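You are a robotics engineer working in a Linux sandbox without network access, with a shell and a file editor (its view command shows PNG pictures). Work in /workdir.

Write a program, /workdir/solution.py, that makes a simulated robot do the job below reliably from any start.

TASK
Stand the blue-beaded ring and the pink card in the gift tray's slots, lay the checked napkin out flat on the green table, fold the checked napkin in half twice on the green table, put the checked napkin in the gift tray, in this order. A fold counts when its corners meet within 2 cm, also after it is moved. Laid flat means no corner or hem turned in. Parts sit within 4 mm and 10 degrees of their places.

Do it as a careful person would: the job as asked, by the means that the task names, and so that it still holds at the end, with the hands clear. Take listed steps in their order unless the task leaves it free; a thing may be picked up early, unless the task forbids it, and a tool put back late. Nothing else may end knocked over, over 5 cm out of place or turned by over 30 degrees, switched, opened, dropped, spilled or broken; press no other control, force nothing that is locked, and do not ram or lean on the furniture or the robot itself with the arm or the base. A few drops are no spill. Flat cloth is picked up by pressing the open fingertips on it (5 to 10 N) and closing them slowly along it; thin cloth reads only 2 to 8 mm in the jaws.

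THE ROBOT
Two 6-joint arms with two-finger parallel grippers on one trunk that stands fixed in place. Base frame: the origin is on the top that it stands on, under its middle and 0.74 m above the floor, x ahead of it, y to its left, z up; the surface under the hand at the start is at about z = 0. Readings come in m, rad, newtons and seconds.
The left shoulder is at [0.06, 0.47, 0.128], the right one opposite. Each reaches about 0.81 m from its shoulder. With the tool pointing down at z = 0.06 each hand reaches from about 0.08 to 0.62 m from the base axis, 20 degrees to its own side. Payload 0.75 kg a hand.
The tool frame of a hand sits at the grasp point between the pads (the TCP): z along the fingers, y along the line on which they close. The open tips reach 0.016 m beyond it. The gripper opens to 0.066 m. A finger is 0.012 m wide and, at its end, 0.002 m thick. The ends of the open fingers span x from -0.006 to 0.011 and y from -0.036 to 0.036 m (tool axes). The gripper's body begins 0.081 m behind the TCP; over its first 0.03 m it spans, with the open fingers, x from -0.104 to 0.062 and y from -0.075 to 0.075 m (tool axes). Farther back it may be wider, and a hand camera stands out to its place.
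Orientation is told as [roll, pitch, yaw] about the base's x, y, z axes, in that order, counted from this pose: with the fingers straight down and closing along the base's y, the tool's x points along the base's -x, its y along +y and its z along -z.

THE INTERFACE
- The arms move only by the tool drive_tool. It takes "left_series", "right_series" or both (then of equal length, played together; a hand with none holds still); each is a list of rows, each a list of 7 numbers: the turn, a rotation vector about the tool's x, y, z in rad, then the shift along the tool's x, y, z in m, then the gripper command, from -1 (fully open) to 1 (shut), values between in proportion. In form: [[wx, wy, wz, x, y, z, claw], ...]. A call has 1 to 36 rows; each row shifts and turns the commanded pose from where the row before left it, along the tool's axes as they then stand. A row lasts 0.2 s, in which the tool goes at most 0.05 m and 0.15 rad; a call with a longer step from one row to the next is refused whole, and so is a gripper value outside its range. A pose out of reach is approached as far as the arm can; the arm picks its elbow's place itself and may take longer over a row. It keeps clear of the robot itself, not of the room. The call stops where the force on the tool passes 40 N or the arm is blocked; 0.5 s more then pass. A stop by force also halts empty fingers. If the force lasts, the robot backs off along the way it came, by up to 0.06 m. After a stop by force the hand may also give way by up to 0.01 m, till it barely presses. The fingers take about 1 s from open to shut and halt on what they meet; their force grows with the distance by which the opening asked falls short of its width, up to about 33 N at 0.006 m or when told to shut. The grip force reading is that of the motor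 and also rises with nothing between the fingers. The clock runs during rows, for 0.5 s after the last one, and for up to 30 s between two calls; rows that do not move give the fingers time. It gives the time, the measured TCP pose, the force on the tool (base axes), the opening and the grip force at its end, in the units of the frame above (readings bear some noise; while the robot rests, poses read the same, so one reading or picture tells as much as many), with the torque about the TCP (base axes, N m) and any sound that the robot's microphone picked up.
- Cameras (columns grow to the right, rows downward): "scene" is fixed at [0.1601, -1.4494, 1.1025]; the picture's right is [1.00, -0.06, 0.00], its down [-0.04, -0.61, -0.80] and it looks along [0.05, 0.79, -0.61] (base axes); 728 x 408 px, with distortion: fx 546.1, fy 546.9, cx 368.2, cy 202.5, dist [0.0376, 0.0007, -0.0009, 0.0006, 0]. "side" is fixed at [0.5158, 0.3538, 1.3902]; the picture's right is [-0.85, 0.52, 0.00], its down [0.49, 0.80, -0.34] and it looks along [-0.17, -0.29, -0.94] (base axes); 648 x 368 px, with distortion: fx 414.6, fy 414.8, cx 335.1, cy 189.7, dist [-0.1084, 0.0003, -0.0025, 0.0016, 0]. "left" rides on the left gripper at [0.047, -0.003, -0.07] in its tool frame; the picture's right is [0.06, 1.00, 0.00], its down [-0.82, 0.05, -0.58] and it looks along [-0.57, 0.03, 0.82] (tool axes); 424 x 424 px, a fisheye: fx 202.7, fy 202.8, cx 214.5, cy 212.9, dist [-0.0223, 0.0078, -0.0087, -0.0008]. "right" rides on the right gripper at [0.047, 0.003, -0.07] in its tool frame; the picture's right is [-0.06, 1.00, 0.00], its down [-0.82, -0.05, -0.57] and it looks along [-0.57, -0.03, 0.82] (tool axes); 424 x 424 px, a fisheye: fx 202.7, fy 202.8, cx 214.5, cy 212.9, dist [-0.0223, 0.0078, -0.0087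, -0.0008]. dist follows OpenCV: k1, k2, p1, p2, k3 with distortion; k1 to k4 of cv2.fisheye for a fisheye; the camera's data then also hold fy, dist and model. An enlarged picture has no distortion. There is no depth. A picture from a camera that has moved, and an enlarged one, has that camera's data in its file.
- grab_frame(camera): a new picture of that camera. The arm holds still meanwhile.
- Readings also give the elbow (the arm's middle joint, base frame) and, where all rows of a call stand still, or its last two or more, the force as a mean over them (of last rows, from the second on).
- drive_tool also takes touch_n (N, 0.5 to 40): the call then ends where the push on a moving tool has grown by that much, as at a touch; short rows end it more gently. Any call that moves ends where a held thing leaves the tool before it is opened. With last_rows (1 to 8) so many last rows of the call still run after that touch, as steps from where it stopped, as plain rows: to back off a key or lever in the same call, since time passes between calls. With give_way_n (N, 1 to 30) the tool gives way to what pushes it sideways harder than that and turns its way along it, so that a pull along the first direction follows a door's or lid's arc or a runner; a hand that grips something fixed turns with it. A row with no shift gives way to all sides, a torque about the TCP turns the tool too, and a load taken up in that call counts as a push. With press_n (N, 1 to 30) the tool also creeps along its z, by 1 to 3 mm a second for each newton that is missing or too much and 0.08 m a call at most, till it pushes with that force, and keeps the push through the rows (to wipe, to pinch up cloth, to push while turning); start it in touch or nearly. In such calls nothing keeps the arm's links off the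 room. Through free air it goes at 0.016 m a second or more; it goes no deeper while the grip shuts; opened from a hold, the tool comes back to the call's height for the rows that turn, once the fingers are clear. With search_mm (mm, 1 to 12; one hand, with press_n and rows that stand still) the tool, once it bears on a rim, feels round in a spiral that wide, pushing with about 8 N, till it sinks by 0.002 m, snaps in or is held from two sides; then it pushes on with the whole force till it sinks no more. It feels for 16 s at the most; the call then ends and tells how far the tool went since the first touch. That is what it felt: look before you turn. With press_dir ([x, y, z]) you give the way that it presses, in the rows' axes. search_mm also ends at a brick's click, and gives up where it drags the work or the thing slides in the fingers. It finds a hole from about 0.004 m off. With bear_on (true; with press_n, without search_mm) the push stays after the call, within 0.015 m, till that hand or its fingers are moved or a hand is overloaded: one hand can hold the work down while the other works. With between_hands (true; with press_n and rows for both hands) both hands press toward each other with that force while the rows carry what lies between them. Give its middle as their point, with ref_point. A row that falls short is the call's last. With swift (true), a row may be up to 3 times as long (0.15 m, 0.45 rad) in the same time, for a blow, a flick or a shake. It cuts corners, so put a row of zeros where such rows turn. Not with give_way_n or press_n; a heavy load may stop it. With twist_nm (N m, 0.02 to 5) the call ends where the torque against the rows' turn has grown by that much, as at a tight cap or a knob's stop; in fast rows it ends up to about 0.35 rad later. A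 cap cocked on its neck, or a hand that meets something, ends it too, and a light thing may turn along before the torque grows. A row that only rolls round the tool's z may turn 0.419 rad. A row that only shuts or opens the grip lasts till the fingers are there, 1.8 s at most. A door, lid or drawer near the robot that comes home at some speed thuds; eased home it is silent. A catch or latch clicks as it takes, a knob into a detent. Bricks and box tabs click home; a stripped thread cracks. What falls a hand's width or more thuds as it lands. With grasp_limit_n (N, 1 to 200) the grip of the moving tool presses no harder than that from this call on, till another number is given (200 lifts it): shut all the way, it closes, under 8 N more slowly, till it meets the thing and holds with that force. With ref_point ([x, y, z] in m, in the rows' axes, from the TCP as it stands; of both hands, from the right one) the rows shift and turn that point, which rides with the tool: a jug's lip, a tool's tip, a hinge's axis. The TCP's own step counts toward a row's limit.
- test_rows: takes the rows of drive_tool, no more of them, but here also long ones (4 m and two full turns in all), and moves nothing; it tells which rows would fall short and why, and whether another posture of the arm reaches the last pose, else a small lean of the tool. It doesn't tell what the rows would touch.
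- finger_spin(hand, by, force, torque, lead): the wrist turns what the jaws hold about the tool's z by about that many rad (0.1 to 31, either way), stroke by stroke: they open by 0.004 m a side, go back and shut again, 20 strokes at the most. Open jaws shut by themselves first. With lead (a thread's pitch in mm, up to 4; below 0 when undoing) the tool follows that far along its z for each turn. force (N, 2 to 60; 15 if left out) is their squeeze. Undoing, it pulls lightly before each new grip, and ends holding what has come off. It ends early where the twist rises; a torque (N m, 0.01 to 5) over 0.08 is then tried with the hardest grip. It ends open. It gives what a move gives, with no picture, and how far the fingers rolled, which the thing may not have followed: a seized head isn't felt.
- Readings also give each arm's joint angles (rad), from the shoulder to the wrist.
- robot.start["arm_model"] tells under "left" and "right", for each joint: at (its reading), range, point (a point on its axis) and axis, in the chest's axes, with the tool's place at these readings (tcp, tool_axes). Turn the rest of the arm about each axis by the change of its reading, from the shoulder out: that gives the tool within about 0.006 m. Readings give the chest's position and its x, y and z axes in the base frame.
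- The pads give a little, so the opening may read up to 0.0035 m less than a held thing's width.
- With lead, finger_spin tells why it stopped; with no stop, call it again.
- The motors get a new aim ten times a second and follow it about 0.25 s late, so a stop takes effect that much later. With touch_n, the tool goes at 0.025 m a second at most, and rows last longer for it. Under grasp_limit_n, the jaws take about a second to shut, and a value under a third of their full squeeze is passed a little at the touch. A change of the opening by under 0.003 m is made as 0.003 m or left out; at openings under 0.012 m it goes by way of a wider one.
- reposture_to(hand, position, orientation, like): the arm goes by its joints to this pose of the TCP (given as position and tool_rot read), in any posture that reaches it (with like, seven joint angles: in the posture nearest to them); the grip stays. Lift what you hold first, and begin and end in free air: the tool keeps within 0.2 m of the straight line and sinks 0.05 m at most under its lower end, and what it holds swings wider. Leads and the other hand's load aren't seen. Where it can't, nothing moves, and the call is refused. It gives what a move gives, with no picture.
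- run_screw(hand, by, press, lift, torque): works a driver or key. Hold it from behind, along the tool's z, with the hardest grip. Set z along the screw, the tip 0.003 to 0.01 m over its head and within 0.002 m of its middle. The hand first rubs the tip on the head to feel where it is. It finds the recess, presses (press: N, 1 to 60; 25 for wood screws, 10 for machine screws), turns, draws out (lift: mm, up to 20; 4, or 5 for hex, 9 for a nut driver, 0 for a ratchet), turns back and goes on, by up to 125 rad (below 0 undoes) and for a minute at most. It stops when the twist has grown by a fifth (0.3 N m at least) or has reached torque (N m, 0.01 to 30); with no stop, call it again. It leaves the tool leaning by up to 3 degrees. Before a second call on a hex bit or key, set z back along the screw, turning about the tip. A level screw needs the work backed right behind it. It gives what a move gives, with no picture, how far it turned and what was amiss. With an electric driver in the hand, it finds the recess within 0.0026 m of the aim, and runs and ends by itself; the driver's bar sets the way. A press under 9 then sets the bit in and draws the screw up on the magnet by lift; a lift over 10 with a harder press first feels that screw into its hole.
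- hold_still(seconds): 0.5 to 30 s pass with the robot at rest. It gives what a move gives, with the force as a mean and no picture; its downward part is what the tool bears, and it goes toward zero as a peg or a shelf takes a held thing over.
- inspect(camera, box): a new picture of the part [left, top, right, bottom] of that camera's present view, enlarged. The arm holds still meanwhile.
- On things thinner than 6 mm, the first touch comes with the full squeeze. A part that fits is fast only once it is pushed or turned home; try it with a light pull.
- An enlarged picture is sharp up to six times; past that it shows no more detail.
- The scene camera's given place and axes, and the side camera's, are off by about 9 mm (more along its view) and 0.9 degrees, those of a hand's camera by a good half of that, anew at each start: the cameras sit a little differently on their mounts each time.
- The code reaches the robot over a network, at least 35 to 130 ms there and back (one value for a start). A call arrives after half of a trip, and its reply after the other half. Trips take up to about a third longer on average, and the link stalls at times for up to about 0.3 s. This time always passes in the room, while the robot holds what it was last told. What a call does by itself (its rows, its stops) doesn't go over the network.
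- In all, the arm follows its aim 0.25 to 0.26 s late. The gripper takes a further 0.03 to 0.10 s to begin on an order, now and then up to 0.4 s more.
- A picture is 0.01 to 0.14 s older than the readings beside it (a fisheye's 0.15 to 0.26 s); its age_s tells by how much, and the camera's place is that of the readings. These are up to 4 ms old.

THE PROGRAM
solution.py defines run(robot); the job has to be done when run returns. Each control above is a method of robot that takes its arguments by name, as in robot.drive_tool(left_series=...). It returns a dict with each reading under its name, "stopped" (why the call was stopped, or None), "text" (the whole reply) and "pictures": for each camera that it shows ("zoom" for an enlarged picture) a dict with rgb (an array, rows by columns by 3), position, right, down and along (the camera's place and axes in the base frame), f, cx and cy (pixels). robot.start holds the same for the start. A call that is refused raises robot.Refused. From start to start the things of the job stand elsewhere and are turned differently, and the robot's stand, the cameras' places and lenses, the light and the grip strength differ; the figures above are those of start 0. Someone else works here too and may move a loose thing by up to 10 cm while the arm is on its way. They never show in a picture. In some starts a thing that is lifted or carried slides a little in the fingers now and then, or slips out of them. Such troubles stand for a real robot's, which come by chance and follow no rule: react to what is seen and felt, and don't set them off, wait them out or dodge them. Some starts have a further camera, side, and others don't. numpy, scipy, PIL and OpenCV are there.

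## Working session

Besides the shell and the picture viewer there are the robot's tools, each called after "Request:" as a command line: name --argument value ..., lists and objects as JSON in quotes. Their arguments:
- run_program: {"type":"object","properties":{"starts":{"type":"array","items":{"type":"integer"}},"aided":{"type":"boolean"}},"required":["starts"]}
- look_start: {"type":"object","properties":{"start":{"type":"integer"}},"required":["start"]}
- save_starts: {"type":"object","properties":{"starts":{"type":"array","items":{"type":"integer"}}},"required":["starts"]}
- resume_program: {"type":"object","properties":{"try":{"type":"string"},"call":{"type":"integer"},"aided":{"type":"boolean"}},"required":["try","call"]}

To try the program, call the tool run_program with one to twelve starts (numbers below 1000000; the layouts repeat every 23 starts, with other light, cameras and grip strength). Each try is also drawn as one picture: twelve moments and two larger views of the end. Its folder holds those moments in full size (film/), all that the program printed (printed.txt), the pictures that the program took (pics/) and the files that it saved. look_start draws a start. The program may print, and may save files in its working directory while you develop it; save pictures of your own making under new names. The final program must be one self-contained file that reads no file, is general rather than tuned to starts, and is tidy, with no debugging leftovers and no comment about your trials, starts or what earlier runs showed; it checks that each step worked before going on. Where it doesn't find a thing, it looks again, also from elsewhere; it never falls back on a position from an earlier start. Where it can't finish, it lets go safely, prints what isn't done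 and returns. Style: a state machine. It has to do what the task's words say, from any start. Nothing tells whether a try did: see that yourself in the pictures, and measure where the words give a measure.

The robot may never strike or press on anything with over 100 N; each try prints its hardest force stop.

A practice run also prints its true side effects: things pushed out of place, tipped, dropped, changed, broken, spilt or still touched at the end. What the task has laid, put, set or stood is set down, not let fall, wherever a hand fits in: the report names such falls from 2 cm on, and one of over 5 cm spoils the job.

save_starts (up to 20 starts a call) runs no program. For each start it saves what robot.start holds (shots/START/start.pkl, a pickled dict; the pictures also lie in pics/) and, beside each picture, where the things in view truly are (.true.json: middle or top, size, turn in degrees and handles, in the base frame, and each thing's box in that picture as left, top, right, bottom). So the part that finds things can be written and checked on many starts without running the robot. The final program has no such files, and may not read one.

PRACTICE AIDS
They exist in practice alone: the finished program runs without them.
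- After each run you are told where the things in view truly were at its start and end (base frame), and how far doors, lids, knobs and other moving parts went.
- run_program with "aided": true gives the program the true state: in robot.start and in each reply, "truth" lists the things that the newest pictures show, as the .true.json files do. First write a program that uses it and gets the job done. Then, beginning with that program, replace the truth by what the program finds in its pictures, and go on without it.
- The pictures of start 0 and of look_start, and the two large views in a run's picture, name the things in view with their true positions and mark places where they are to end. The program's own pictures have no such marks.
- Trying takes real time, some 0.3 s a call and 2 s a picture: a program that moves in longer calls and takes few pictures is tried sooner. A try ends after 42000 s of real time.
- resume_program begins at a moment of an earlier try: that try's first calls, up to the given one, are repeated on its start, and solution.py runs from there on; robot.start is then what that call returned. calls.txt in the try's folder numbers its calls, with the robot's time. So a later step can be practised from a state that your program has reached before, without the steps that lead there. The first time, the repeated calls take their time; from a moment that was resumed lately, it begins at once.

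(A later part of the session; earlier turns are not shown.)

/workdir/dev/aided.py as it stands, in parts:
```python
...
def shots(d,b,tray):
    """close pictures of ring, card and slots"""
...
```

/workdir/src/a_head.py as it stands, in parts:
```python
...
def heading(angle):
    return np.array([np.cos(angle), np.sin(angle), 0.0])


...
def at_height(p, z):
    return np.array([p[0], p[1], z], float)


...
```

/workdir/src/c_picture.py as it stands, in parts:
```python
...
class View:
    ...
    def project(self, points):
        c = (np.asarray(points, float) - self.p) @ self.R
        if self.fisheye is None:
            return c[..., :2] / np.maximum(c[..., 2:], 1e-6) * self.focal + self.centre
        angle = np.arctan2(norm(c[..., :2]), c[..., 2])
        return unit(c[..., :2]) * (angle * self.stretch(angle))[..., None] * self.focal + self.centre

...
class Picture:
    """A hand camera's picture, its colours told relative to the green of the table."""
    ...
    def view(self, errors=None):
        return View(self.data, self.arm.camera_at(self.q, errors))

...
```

```bash
cd /workdir; cat dev/harness.py dev/aided.py dev/two.py dev/fake.py dev/dry.py dev/last.sh dev/brief.sh; cat solution.py; cat mont.py show_truth.py; ls runs; ls runs/009_start0 runs/009_start0/pics | head -80
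```

```text
import sys,os,time,pickle,glob
sys.path.insert(0,'/workdir/src')
import numpy as np
np.set_printoptions(precision=4,suppress=True,linewidth=200)
class Dev:
    """logs calls; keeps the newest truth"""
    def __init__(s,robot,base=0):
        s._r=robot; s.start=robot.start; s.Refused=robot.Refused; s.n=base; s.truth={}; s.body=None; s.moves=[]; s.t=robot.start.get('t',0); s.t0=time.time()
        s._truth(robot.start)
    def _truth(s,r):
        for t in r.get('truth') or []: s.truth[t['name']+('_top' if 'top' in t else '')]=t
    def __getattr__(s,name):
        f=getattr(s._r,name)
        def call(**k):
            r=f(**k); s.n+=1; s._truth(r); s.t=r.get('t',s.t)
            if 'text' in r and name not in('grab_frame','inspect'):
                std=('t','position','tool_rot','force','moment','grip_width','gripper_force','joint angles','elbow','chest position','chest axes','mean force','stops so far','hardest press of base, trunk or arm so far')
                ex=[l for l in r['text'].split('\n') if l and l.split(':')[0].replace('left_','').replace('right_','') not in std and 'joints allow' not in l]
                if ex: print('   !!',s.n,ex)
            return r
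        return call
    def save(s,name,obj):
        b=s.body; b.robot=None
        pickle.dump((s.n,s.start,s.truth,b,obj),open(name+'.pkl','wb')); b.robot=s
        print('CHECKPOINT',name,'call',s.n,'t',s.t,'real',round(time.time()-s.t0))
def begin(robot):
    sys.stdout=open('out.txt','w',buffering=1)
    return Dev(robot)
def resume(robot,path):
    d=begin(robot); d.n,d.start,T,d.body,obj=pickle.load(open(path,'rb')); d.truth={**T,**d.truth}; d.body.robot=d
    return d,d.body,obj
def film(d,tag,cams=('side','scene'),at=None,half=0.25):
    import cv2
    from cam import Cam
    for c in cams:
        if c not in d.start['pictures']: continue
        C=Cam(d.start['pictures'][c]); at=np.array([0.35,0.05,0.1] if at is None else at); u=C.proj(at); h=C.f[0]*half/np.linalg.norm(at-C.p); H,W=C.rgb.shape[:2]
        box=[int(max(0,u[0]-h*1.2)),int(max(0,u[1]-h)),int(min(W,u[0]+h*1.2)),int(min(H,u[1]+h))]
        im=d.inspect(camera=c,box=box)['pictures']['zoom']['rgb']
        os.makedirs('v',exist_ok=True); cv2.imwrite(f'v/{d.n:03d}_{tag}_{c}.png',im[...,::-1])
def keep(d,tag,pic):
    import cv2
    os.makedirs('v',exist_ok=True); cv2.imwrite(f'v/{d.n:03d}_{tag}_{pic.arm.name}.png',pic.data['rgb'][...,::-1])
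from harness import *
from e_body import *
def room_from_truth(b,d):
    for k in ('blue-beaded ring','pink card','ring block','card stand','gift tray'):
        t=d.truth.get(k)
        if t: b.room.boxes[k]=Box(np.array(t['centre']),np.radians(t['yaw']),t['size'][:2],t['foot_top_z'][1])
def boot(robot):
    d=begin(robot); b=d.body=Body(d)
    fake=type(robot).__name__=='Fake'
    if fake: robot.body=b; sys.stdout=sys.__stdout__
    for a in b.arms: b.synchronise(a)
    pics=survey(b)
    if fake:
        t=d.truth['green table_top']['top']; table=np.array([0,0.745,t[1]+0.62,0.08,0.62-t[1]]); tray=np.r_[d.truth['gift tray']['centre'][:2],0]; m=0
    else:
        tray=guess_tray(pics); table,tray,m=calibrate(b.arms,pics,tray)
    for a in b.arms: b.greens[a]=np.median([p.green for p in pics if p.arm is a],0)
    b.room.table=table; room_from_truth(b,d)
    print(table,tray,m)
    return d,b,pics,tray
def nap(d,tag=''):
    t=d.truth['checked napkin']; print(tag,'t',d.t,'call',d.n,'real',round(time.time()-d.t0),t.get('own_corners'),t.get('lies_open'),t.get('top_z'))
    return np.array(t['own_corners']),np.array(t['centre'])
from g_cloth import *
def draw(tv,truth=None,marks=(),crop=0.27):
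    im=np.clip(tv.rgb*[140,160,125],0,255).astype(np.uint8)[...,::-1]; im=cv2.resize(im,None,fx=2,fy=2)
    u=lambda p: tuple(int(round(v)) for v in tv.cells(p)*2+0.5)
    if tv.area:
        o=tv.outline
        for p in o[::2]: cv2.circle(im,u(p),0,(0,255,255),-1)
        for c in tv.corners():
            col=(0,0,255) if c.true>0.45 else (0,0,0); cv2.line(im,u(c.p),u(c.p+0.02*c.outward),col,2)
            cv2.putText(im,str(int(np.degrees(c.angle))),u(c.p+0.025*c.outward),0,0.4,col,1)
        for k,h in enumerate(tv.hems()[:3]):
            col=[(0,128,255),(0,200,0),(200,200,0)][k]
            for g in h.grips: cv2.line(im,u(g.p-BITE/2*heading(g.across)),u(g.p+BITE/2*heading(g.across)),col,2 if k==0 else 1)
            cv2.putText(im,'%.2f'%h.merit,u((h.grips[0].p+h.grips[1].p)/2),0,0.55,(0,0,0),2); cv2.line(im,u(h.grips[0].p),u(h.grips[1].p),col,1)
        mid=u((o.min(0)+o.max(0))/2)
    else: mid=(im.shape[1]//2,im.shape[0]//2)
    for i,p in enumerate([] if truth is None else truth): cv2.circle(im,u(p),5,(255,0,255),1); cv2.putText(im,str(i),u(p),0,0.45,(255,0,255),1)
    for p in marks: cv2.drawMarker(im,u(p),(0,140,255),0,12,2)
    h=int(crop*1000); return cv2.getRectSubPix(im,(2*h,2*h),mid)[::-1,::-1].copy() if 0 else cv2.getRectSubPix(im,(2*h,2*h),mid)

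def logged(d,b,tag,pics,marks=(),**k):
    tv=TopView(pics,b.room,**k); C,c=nap(d,tag) if 'own_corners' in d.truth['checked napkin'] else (None,None)
    os.makedirs('v',exist_ok=True); cv2.imwrite(f'v/{d.n:03d}_{tag}_top.png',draw(tv,C,marks))
    b.robot=None; pickle.dump((b,[(p.arm.name,p.data,p.q,p.width) for p in pics],C),open(f'v/{d.n:03d}_{tag}.pkl','wb')); b.robot=d
    return tv
def load_view(f):
    b,P,C=pickle.load(open(f,'rb')); pics=[]
    for name,data,q,w in P:
        a=getattr(b,name); a.q=q; a.gap=w; pics.append(Picture(a,data,b.greens[a]))
    return b,pics,C
def guarded(go):
    def run(robot):
        try: go(robot)
        except Exception:
            import traceback; traceback.print_exc(file=sys.stdout)
    return run
def startno():
    import re; m=re.search(r'start(\d+)',os.getcwd()); return int(m.group(1)) if m else 0

def shots(d,b,tray):
    """close pictures of ring, card and slots"""
    L,R=b.arms; out=[]
    ring,card=(d.truth[k] for k in('blue-beaded ring','pink card'))
    navy=at_height(tray,0.035)+0.1225*heading(tray[2])+0.0575*heading(tray[2]+np.pi/2); pink=navy-0.115*heading(tray[2]+np.pi/2)
    for t,turn,slot,ryaw in((ring,0,navy,0),(ring,np.pi/2,navy,1.5),(card,np.pi/2,pink,0),(card,0,pink,1.5)):
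        p=at_height(t['centre'],0.125); yaw=np.radians(t['yaw'])+turn
        cl=b.ranked(L,[L.upright(p,yaw+h) for h in(0,np.pi)]); cr=b.ranked(R,[R.upright(slot+0.06*Z,ryaw)])
        if not cl: continue
        b.travel({L:cl[0].q,R:cr[0].q})
        for a,q,r in((L,np.array(t['centre']),0.07),(R,slot,0.065)):
            z=b.zoom(a,q,r); out.append((a.name,t['name'],z.data,z.q,z.width)); keep(d,'shot',z)
    b.robot=None; pickle.dump((b,out,d.truth,tray),open('shots.pkl','wb')); b.robot=d
from aided import *
def layers(d,b,arm,tag):
    p=b.look(arm); C=np.array(d.truth['checked napkin']['own_corners'])*1e3
    print('  %-6s gap %.4f z %.4f f %4.1f T %s %s len %d | L %s %s len %d'%(tag,arm.gap,arm.pose.p[2],arm.force[2],C[0].astype(int),C[3].astype(int),C[0,1]-C[3,1],C[1].astype(int),C[2].astype(int),C[1,1]-C[2,1]))
    return p
def down(b,arm,pose,bite,force):
    b.travel(b.alone(arm,arm.solve(hovering(arm,pose,0.06))),widths={arm:bite})
    b.move({arm:shifted(pose,0.01*Z)},step=0.025,rest=1)
    b.move({arm:pose},step=0.008,rest=1,free=False)
    b.bear_down([arm],force)
def lift(d,b,arm,hs=(0.004,0.014,0.06)):
    arm.push=np.zeros(3)
    for h in hs:
        try: b.move({arm:shifted(arm.aim,h*Z)},step=0.004 if h<0.02 else 0.015,free=False)
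        except Stopped: print('LOST')
        p=layers(d,b,arm,'up')
    keep(d,'up',p)
def four(d,b,arm,tag,save=True):
    p=b.look(arm); C=np.array(d.truth['checked napkin']['own_corners'])*1e3
    print('  %-6s gap %.4f tip %s'%(tag,arm.gap,(arm.pose.p*1e3).astype(int)),*C.round().astype(int),'worst %d'%norm(C[:,None]-C).max(),'top',d.truth['checked napkin'].get('top_z'))
    if save: keep(d,tag,p)
"""a kinematic stand-in for the robot: checks that plans run"""
import sys,pickle,json,glob
sys.path[:0]=['/workdir/src','/workdir/dev']
from e_body import *
class Fake:
    class Refused(Exception): pass
    def __init__(s,k):
        s.start=pickle.load(open(f'/workdir/shots/{k}/start.pkl','rb')); s.t=0
        T={}
        for f in glob.glob(f'/workdir/shots/{k}/**/*.true.json',recursive=True):
            j=json.load(open(f)); j=j if isinstance(j,list) else j.get('things',j)
            for t in j: T[t['name']+('_top' if 'top' in t else '')]=t
        s.start['truth']=list(T.values())
        s.arms={n:Arm(s.start,n) for n in('left','right')}; s.q={n:a.q for n,a in s.arms.items()}; s.cmd={n:a.reading for n,a in s.arms.items()}; s.w={n:OPEN for n in s.arms}
        s.body=None
    def reply(s,**k):
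        r=dict(stopped=None,text='',t=s.t,pictures={},**k)
        for n,a in s.arms.items():
            q=s.q[n]
            if s.body: q=getattr(s.body,n).goal
            p,R=a.chain(q)[0]
            r[n+'_position']=list(p-R@TIP); r[n+'_tool_rot']=list(Rotation.from_matrix(R@DOWN).as_euler('xyz')); r[n+'_joint angles']=list(np.insert(q,2,0)); r[n+'_grip_width']=max(s.w[n],0.003); r[n+'_force']=[0,0,0]
        return r
    def drive_tool(s,**k):
        for n,a in s.arms.items():
            for r in k.get(n+'_series',[]):
                r=np.array(r); assert norm(r[:3])<=0.15 and norm(r[3:6])<=0.05 and abs(r[6])<=1,r
                s.w[n]=(1-r[6])/2*OPEN
        s.t+=0.6+0.2*max(len(v) for n,v in k.items() if n.endswith('series'))
        return s.reply()
    def reposture_to(s,**k): return s.reply()
    def hold_still(s,seconds): s.t+=seconds; return s.reply()
    def grab_frame(s,camera):
        r=s.reply(); r['pictures'][camera]=s.start['pictures'][camera]; return r
    def inspect(s,camera,box):
        r=s.reply(); r['pictures']['zoom']=s.start['pictures'][camera]; return r
import sys,os; sys.path[:0]=['/workdir','/workdir/dev']
from fake import *
import solution
os.makedirs('/tmp/dry',exist_ok=True); os.chdir('/tmp/dry')
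for k in map(int,sys.argv[1:]):
    print('=== start',k); solution.run(Fake(k))
#!/bin/bash
cd /workdir; r=$(ls -dt runs/0*_start* | head -1); echo $r; cat $r/out.txt | sed 's/np.float64//g; s/array//g' | cut -c1-${3:-220}; python mont.py ${1:-4} ${2:-380} $r/v/*.png
#!/bin/bash
# brief.sh RUN : compact log of each start
for d in $(ls -dv /workdir/runs/$1_start*); do echo "== ${d##*start}: $(grep -v '^area\|^CHECK\|^\[\|^  File\|^    \|^Traceback\|^  taut\|^held\|^ press' $d/out.txt | sed 's/np.float64//g; s/array//g; s/[][(),]//g; s/  */ /g; s/^\(it[0-9]\|held\) t \([0-9.]*\) call.* \([0-9.]*\) [0-9.]*$/\1 open\3/; s/ no \(spread\|trail\).*/ no/; s/^pair \([-0-9.]*\) .* \(True\|False\)/pair\1 \2/' | uniq | cut -c1-${2:-110} | tr '\n' '|')"; done
import sys; sys.path.insert(0,'/workdir/dev')
from aided import *
@guarded
def run(robot):
    d=begin(robot)
    for k in('blue-beaded ring',):
        t=d.truth[k]; print(t); film(d,'ring',cams=('scene',),at=t['centre'],half=0.06)
    film(d,'slot',cams=('scene',),at=[0.45,d.truth['gift tray']['centre'][1],0.03],half=0.11)
import sys,glob
from PIL import Image, ImageDraw
def mont(files,out,cols=3,h=424,label=True):
    ims=[Image.open(f).convert('RGB') for f in files]
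    ims=[i.resize((int(i.width*h/i.height),h),Image.LANCZOS) for i in ims]
    rows=[list(zip(ims,files))[i:i+cols] for i in range(0,len(ims),cols)]
    W=max(sum(i.width for i,_ in r) for r in rows)
    M=Image.new('RGB',(W,h*len(rows)))
    d=ImageDraw.Draw(M)
    for k,r in enumerate(rows):
        x=0
        for i,f in r:
            M.paste(i,(x,k*h))
            if label: d.text((x+3,k*h+3),f.split('/')[-1][:-4],fill=(255,255,0))
            x+=i.width
    M.save(out)
if __name__=='__main__':
    import os; os.system("rm -f /workdir/pics/m.png")
    mont([f for f in sys.argv[3:] if os.path.exists(f)],'/workdir/pics/m.png',int(sys.argv[1]),int(sys.argv[2]))
import json,glob,sys,pickle
for s in range(int(sys.argv[1]),int(sys.argv[2])):
    T={}
    for f in sorted(glob.glob(f'shots/{s}/pics/*.true.json')):
        for t in json.load(open(f))['things']:
            k=t['name']+('_top' if 'top' in t else '')
            T[k]=t
    st=pickle.load(open(f'shots/{s}/start.pkl','rb'))
    g=lambda k:(tuple(T[k].get('centre',T[k].get('top'))[:2])+(T[k].get('yaw'),)) if k in T else None
    print(s,'side' in st['pictures'],'ring',g('blue-beaded ring'),'blk',g('ring block'),'card',g('pink card'),'nap',g('checked napkin')[:2],'tray',g('gift tray'),'tab',g('green table_top'))
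003_start3
004_start3
004_start4
004_start5
004_start6
005_start3
005_start5
006_start3
006_start7
007_start1
007_start10
007_start11
007_start13
007_start16
007_start18
007_start3
007_start4
007_start5
007_start7
007_start8
007_start9
008_start1
008_start10
008_start14
008_start2
008_start3
008_start4
008_start5
008_start6
008_start8
008_start9
009_start1
009_start10
009_start11
009_start14
009_start16
009_start2
009_start3
009_start4
009_start5
009_start6
009_start8
009_start9
010_start6
011_start6
012_start6
013_start6
014_start6
015_start6
016_start6
017_start6
018_start6
019_start6
020_start6
021_start6
022_start6
023_start10
023_start3
023_start4
023_start9ls: cannot access 'runs/009_start0': No such file or directory
ls: cannot access 'runs/009_start0/pics': No such file or directory
```

```bash
cd /workdir; ls runs/009_start3 runs/009_start3/v runs/023_start3 runs/023_start3/v; ls runs/009_start*/shots.pkl; python mont.py 6 330 runs/009_start3/v/*shot*.png runs/009_start4/v/*shot*.png runs/009_start9/v/*shot*.png
```

```text
runs/009_start3:
calib.pkl
calls.txt
film
film.png
it0.pkl
it1.pkl
it2.pkl
it3.pkl
it4.pkl
it5.pkl
out.txt
pics
printed.txt
shots.pkl
solution.py
v

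runs/009_start3/v:
028_shot_left.png
029_shot_right.png
031_shot_left.png
032_shot_right.png
034_shot_left.png
035_shot_right.png
037_shot_left.png
038_shot_right.png
041_it0.pkl
041_it0_top.png
046_press_left.png
048_shut_left.png
053_open_left.png
057_it1.pkl
057_it1_top.png
063_press_left.png
064_press_right.png
066_shut_left.png
067_shut_right.png
074_taut_scene.png
080_open_left.png
081_open_right.png
085_it2.pkl
085_it2_top.png
091_press_left.png
092_press_right.png
094_shut_left.png
095_shut_right.png
102_taut_scene.png
108_open_left.png
109_open_right.png
113_it3.pkl
113_it3_top.png
119_press_left.png
121_shut_left.png
127_open_left.png
131_it4.pkl
131_it4_top.png
136_press_left.png
137_press_right.png
139_shut_left.png
140_shut_right.png
145_taut_scene.png
151_open_left.png
152_open_right.png
156_it5.pkl
156_it5_top.png

runs/023_start3:
calls.txt
film
film.png
out.txt
pics
printed.txt
solution.py
v

runs/023_start3/v:
001_ring_scene.png
002_slot_scene.png
runs/009_start1/shots.pkl
runs/009_start10/shots.pkl
runs/009_start14/shots.pkl
runs/009_start16/shots.pkl
runs/009_start2/shots.pkl
runs/009_start3/shots.pkl
runs/009_start4/shots.pkl
runs/009_start6/shots.pkl
runs/009_start8/shots.pkl
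runs/009_start9/shots.pkl
```

View /workdir/pics/m.png

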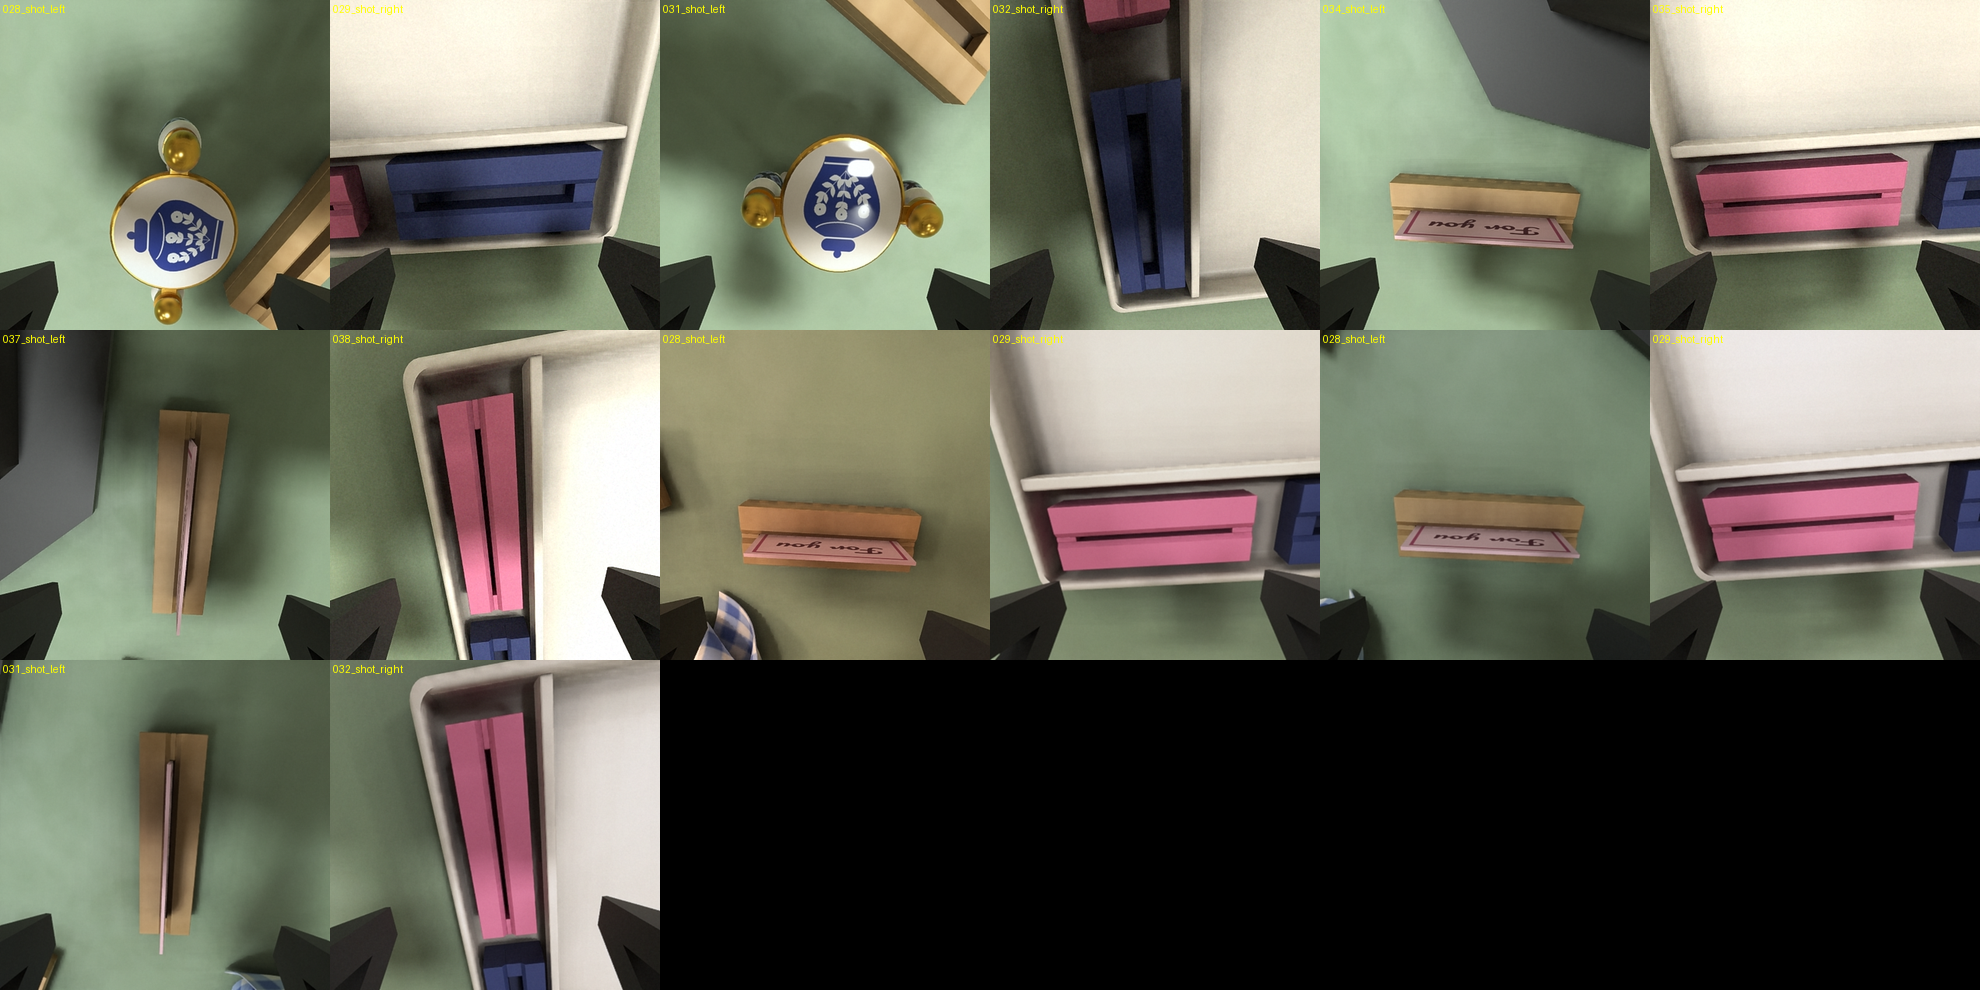

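View /workdir/start0/pics/000_side.png

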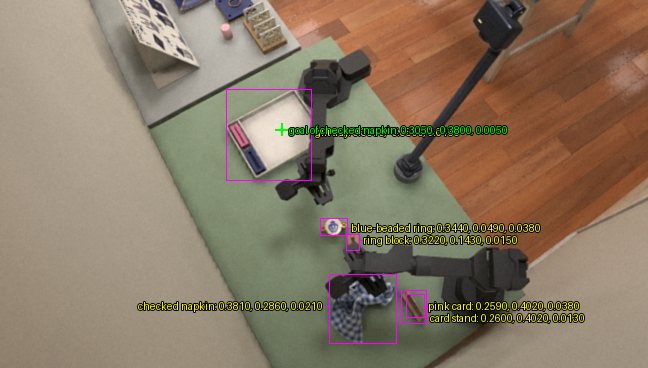

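```bash
cd /workdir; python - <<'E'
import json
for t in json.load(open('shots/3/pics/000_scene.true.json'))['things']: print(t)
E
python show_truth.py 0 23 | cut -c1-200; cat runs/023_start3/printed.txt | head -30
```

```text
{'name': 'blue-beaded ring', 'centre': [0.13, 0.253, 0.038], 'size': [0.088, 0.058, 0.076], 'yaw': 119.0, 'tilt': 0, 'foot_top_z': [0.0, 0.076], 'box': [243, 320, 284, 375]}
{'name': 'pink card', 'centre': [0.211, 0.435, 0.038], 'size': [0.078, 0.001, 0.06], 'yaw': -80.0, 'tilt': 2, 'foot_top_z': [0.008, 0.068], 'box': [120, 333, 172, 371]}
{'name': 'checked napkin', 'centre': [0.406, 0.308, 0.025], 'corners': [[0.372, 0.226, 0.001], [0.495, 0.323, 0.026], [0.446, 0.439, 0.005], [0.299, 0.316, 0.018]], 'top_z': 0.079, 'own_corners': [[0.299, 0.316, 0.018], [0.372, 0.226, 0.001], [0.402, 0.239, 0.015], [0.446, 0.439, 0.005]], 'lies_open': 0.2, 'box': [129, 223, 241, 299]}
{'name': 'green table', 'top': [0.33, 0.005, 0.0], 'size': [1.23, 0.81], 'yaw': -90.0}
{'name': 'gift tray', 'top': [0.305, -0.33, 0.005], 'size': [0.24, 0.24], 'yaw': -90.0}
{'name': 'gift tray', 'centre': [0.33, -0.33, 0.016], 'size': [0.25, 0.3, 0.031], 'yaw': -90.0, 'tilt': 0, 'foot_top_z': [0.0, 0.031], 'box': [398, 137, 559, 252]}
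{'name': 'ring block', 'centre': [0.21, 0.275, 0.015], 'size': [0.099, 0.037, 0.03], 'yaw': -90.0, 'tilt': 0, 'foot_top_z': [0.0, 0.03], 'box': [210, 305, 270, 349]}
{'name': 'card stand', 'centre': [0.212, 0.435, 0.013], 'size': [0.099, 0.031, 0.026], 'yaw': -80.0, 'tilt': 0, 'foot_top_z': [0.0, 0.026], 'box': [119, 337, 184, 388]}
{'name': 'fretwork pane', 'centre': [0.142, -0.7, 0.053], 'size': [0.091, 0.003, 0.094], 'yaw': 0.0, 'tilt': 0, 'foot_top_z': [0.006, 0.1], 'box': [648, 157, 683, 198]}
{'name': 'fretwork pane', 'centre': [0.142, -0.75, 0.053], 'size': [0.091, 0.003, 0.094], 'yaw': 0.0, 'tilt': 0, 'foot_top_z': [0.006, 0.1], 'box': [656, 145, 700, 192]}
{'name': 'pink votive', 'centre': [0.28, -0.85, 0.03], 'size': [0.04, 0.04, 0.06], 'yaw': -90.0, 'tilt': 0, 'foot_top_z': [0.0, 0.06], 'box': [642, 121, 657, 144]}
{'name': 'pane block', 'centre': [0.142, -0.775, 0.013], 'size': [0.19, 0.11, 0.026], 'yaw': -90.0, 'tilt': 0, 'foot_top_z': [0.0, 0.026], 'box': [646, 154, 726, 211]}
{'name': 'fretwork pane', 'centre': [0.142, -0.8, 0.053], 'size': [0.091, 0.003, 0.094], 'yaw': 0.0, 'tilt': 0, 'foot_top_z': [0.006, 0.1], 'box': [669, 138, 716, 184]}
0 True ring (0.344, 0.049, 157.0) blk (0.322, 0.143, -116.0) card (0.259, 0.402, -91.0) nap (0.381, 0.286) tray (0.33, -0.38, -90.0) tab (0.33, -0.045, -90.0)
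1 True ring (0.123, 0.258, 68.0) blk (0.21, 0.275, -90.0) card (0.28, 0.432, -94.0) nap (0.452, 0.355) tray (0.33, -0.33, -90.0) tab (0.33, 0.005, -90.0)
2 True ring (0.136, 0.321, 77.0) blk (0.21, 0.275, -90.0) card (0.299, 0.45, -67.0) nap (0.389, 0.274) tray (0.33, -0.33, -90.0) tab (0.33, 0.005, -90.0)
3 True ring (0.13, 0.253, 119.0) blk (0.21, 0.275, -90.0) card (0.211, 0.435, -80.0) nap (0.406, 0.308) tray (0.33, -0.33, -90.0) tab (0.33, 0.005, -90.0)
4 True ring (0.125, 0.227, 142.0) blk (0.21, 0.225, -90.0) card (0.256, 0.366, -102.0) nap (0.385, 0.222) tray (0.33, -0.38, -90.0) tab (0.33, -0.045, -90.0)
5 True ring (0.07, 0.119, 49.0) blk (0.047, 0.214, -52.0) card (0.17, 0.267, -89.0) nap (0.372, 0.411) tray (0.33, -0.33, -90.0) tab (0.33, 0.005, -90.0)
6 True ring (0.127, 0.292, 159.0) blk (0.21, 0.275, -90.0) card (0.236, 0.428, -68.0) nap (0.408, 0.293) tray (0.33, -0.33, -90.0) tab (0.33, 0.005, -90.0)
7 True ring (0.242, 0.183, -169.0) blk (0.21, 0.275, -90.0) card (0.23, 0.407, -85.0) nap (0.437, 0.374) tray (0.33, -0.33, -90.0) tab (0.33, 0.005, -90.0)
8 True ring (0.132, 0.288, -132.0) blk (0.21, 0.275, -90.0) card (0.243, 0.39, -93.0) nap (0.349, 0.3) tray (0.33, -0.33, -90.0) tab (0.33, 0.005, -90.0)
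9 True ring (0.111, 0.293, -3.0) blk (0.21, 0.275, -90.0) card (0.261, 0.431, -65.0) nap (0.443, 0.343) tray (0.33, -0.33, -90.0) tab (0.33, 0.005, -90.0)
10 True ring (0.138, 0.327, 104.0) blk (0.21, 0.275, -90.0) card (0.226, 0.39, -91.0) nap (0.428, 0.384) tray (0.33, -0.33, -90.0) tab (0.33, 0.005, -90.0)
11 True ring (0.014, 0.226, 5.0) blk (0.077, 0.227, -97.0) card (0.165, 0.298, -79.0) nap (0.397, 0.376) tray (0.33, -0.33, -90.0) tab (0.33, 0.005, -90.0)
12 True ring (0.236, 0.129, 8.0) blk (0.252, 0.222, -103.0) card (0.198, 0.442, -73.0) nap (0.469, 0.321) tray (0.33, -0.33, -90.0) tab (0.33, 0.005, -90.0)
13 True ring (0.105, 0.123, 71.0) blk (0.087, 0.204, -108.0) card (0.221, 0.31, -123.0) nap (0.398, 0.346) tray (0.33, -0.33, -90.0) tab (0.33, 0.005, -90.0)
14 True ring (0.122, 0.279, -109.0) blk (0.21, 0.275, -90.0) card (0.303, 0.461, -98.0) nap (0.377, 0.292) tray (0.33, -0.33, -90.0) tab (0.33, 0.005, -90.0)
15 True ring (0.087, 0.217, 177.0) blk (0.123, 0.29, -74.0) card (0.257, 0.444, -51.0) nap (0.426, 0.271) tray (0.33, -0.33, -90.0) tab (0.33, 0.005, -90.0)
16 True ring (0.129, 0.232, -4.0) blk (0.21, 0.275, -90.0) card (0.18, 0.417, -123.0) nap (0.391, 0.37) tray (0.33, -0.33, -90.0) tab (0.33, 0.005, -90.0)
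17 True ring (0.248, 0.139, -7.0) blk (0.313, 0.164, -103.0) card (0.264, 0.425, -82.0) nap (0.438, 0.286) tray (0.33, -0.33, -90.0) tab (0.33, 0.005, -90.0)
18 True ring (0.115, 0.335, -174.0) blk (0.21, 0.225, -90.0) card (0.235, 0.383, -79.0) nap (0.355, 0.204) tray (0.33, -0.38, -90.0) tab (0.33, -0.045, -90.0)
19 True ring (0.257, 0.087, -21.0) blk (0.322, 0.155, -90.0) card (0.216, 0.324, -57.0) nap (0.4, 0.391) tray (0.33, -0.33, -90.0) tab (0.33, 0.005, -90.0)
20 True ring (0.265, 0.112, -115.0) blk (0.258, 0.202, -109.0) card (0.185, 0.388, -125.0) nap (0.418, 0.386) tray (0.33, -0.33, -90.0) tab (0.33, 0.005, -90.0)
21 True ring (0.129, 0.223, -34.0) blk (0.21, 0.275, -90.0) card (0.2, 0.405, -114.0) nap (0.4, 0.399) tray (0.33, -0.33, -90.0) tab (0.33, 0.005, -90.0)
22 True ring (0.147, 0.152, 71.0) blk (0.16, 0.25, -57.0) card (0.26, 0.465, -96.0) nap (0.42, 0.358) tray (0.33, -0.33, -90.0) tab (0.33, 0.005, -90.0)
```

```bash
cd /workdir; python mont.py 4 480 runs/023_start*/v/*.png
```

```text
(no output)
```

View /workdir/pics/m.png

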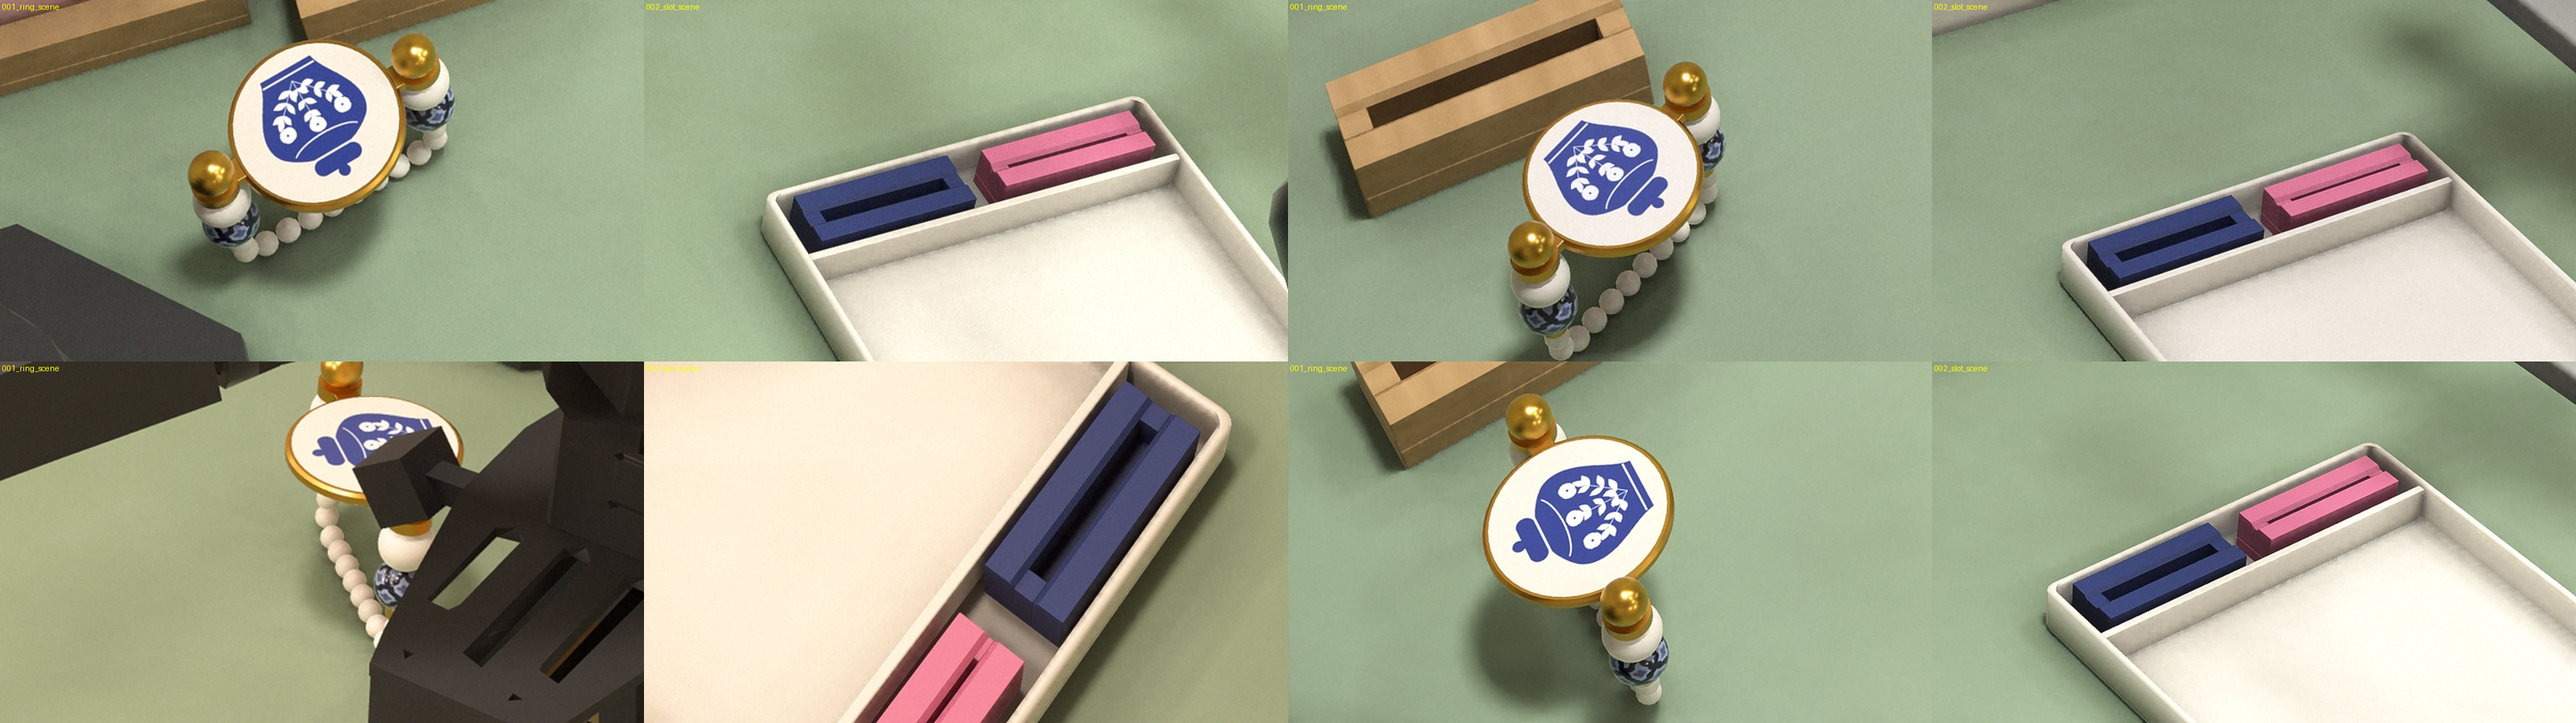

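```bash
cd /workdir; cat > dev/t_col2.py <<'E'
import sys; sys.path[:0]=['/workdir/dev','/workdir/src']
from aided import *
def calib(k):
    n,start,T,b,(pics,tray)=pickle.load(open(f'/workdir/runs/009_start{k}/calib.pkl','rb'))
    out=[]
    for p in pics:
        a=getattr(b,p.arm.name); a.q=p.q; a.gap=p.width; out.append(Picture(a,p.data,b.greens[a]))
    return b,out,T,tray
def shots_of(k):
    b,P,T,tray=pickle.load(open(f'/workdir/runs/009_start{k}/shots.pkl','rb')); out=[]
    for name,what,data,q,w in P:
        a=getattr(b,name); a.q=q; a.gap=w; out.append((what,Picture(a,data,b.greens[a])))
    return b,out,T,tray
KS=[1,2,3,4,6,8,9,10,14,16]
if __name__=='__main__':
    ims=[]
    for k in (3,4,9,14):
        b,pics,T,tray=calib(k)
        ims+= [p.data['rgb'] for p in pics if p.arm is b.left][:6]
    cv2.imwrite('/workdir/pics/m.png',np.vstack([np.hstack(ims[i:i+6]) for i in range(0,24,6)])[...,::-1])
E
python dev/t_col2.py
```

```text
(no output)
```

View /workdir/pics/m.png

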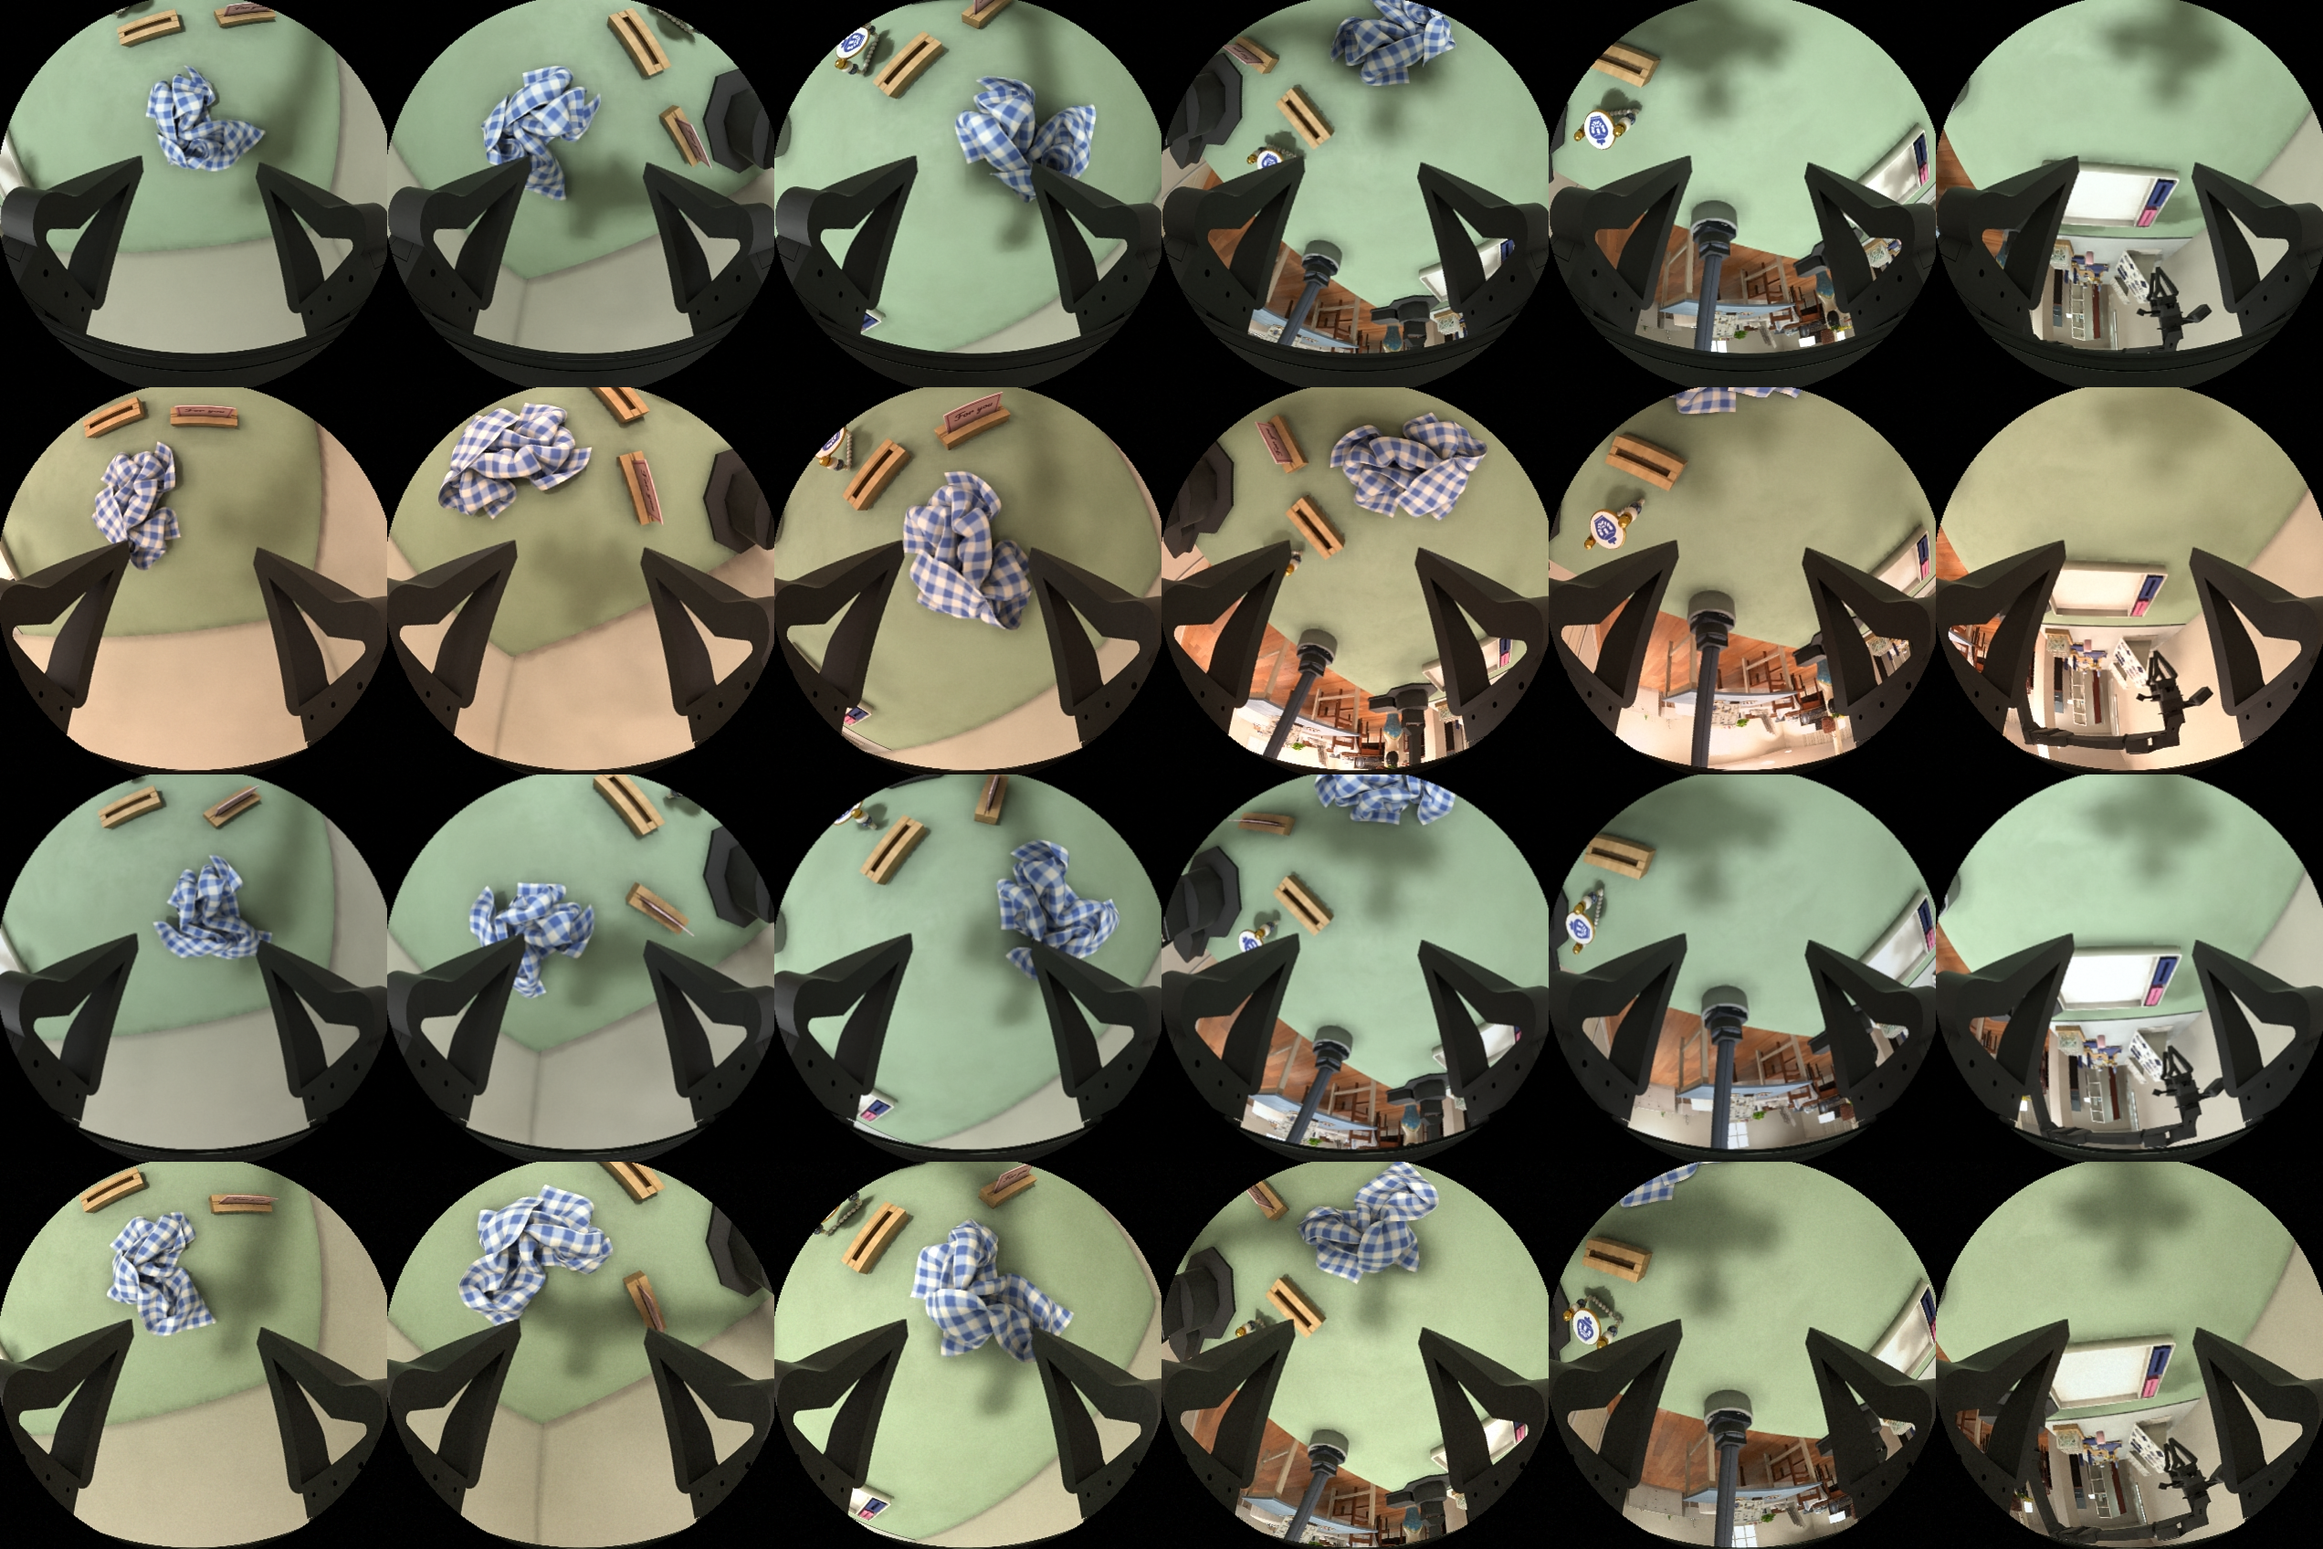

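```bash
cd /workdir; cat > dev/t_rect.py <<'E'
from t_col2 import *
def rect(p,c,yaw,z,half=(0.06,0.036),cell=0.0002):
    u,v=np.meshgrid(np.arange(-half[0],half[0],cell),np.arange(half[1],-half[1],-cell))
    P=at_height(c,z)+u[...,None]*heading(yaw)+v[...,None]*heading(yaw+np.pi/2)
    px=p.view().project(P).astype(np.float32)
    im=cv2.remap(p.data['rgb'],px[...,0],px[...,1],cv2.INTER_LINEAR)
    im=(255*(im/255.)**0.7).astype(np.uint8)
    for k in range(0,im.shape[1],50): im[:8,k]=255; im[im.shape[0]//2-2:im.shape[0]//2+2,k]=(255,255,0)
    for k in range(30,im.shape[0],50): im[k,:8]=255; im[k,im.shape[1]//2-2:im.shape[1]//2+2]=(255,255,0)
    return im
if __name__=='__main__':
  ims=[]
  for k in (3,16):
    b,P,T,tray=shots_of(k)
    navy=at_height(tray,0.035)+0.1225*heading(tray[2])+0.0575*heading(tray[2]+np.pi/2); pink=navy-0.115*heading(tray[2]+np.pi/2)
    print(k,tray,[w for w,p in P])
    for what,p in P:
        t=T[what]
        if p.arm.name=='left': ims.append(rect(p,t['centre'],np.radians(t['yaw']),0.073 if 'ring' in what else 0.026))
        else: ims.append(rect(p,navy if 'ring' in what else pink,tray[2]+np.pi/2,0.035 if 'ring' in what else 0.031))
  while len(ims)%4: ims.append(0*ims[0])
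  cv2.imwrite('/workdir/pics/m.png',np.vstack([np.hstack(ims[i:i+4]) for i in range(0,len(ims),4)])[...,::-1])
E
cd dev; python t_rect.py
```

```text
3 [ 0.3388 -0.3315  0.0048] ['blue-beaded ring', 'blue-beaded ring', 'blue-beaded ring', 'blue-beaded ring', 'pink card', 'pink card', 'pink card', 'pink card']
16 [ 0.3218 -0.3353 -0.0115] ['blue-beaded ring', 'blue-beaded ring', 'blue-beaded ring', 'blue-beaded ring', 'pink card', 'pink card', 'pink card', 'pink card']
```

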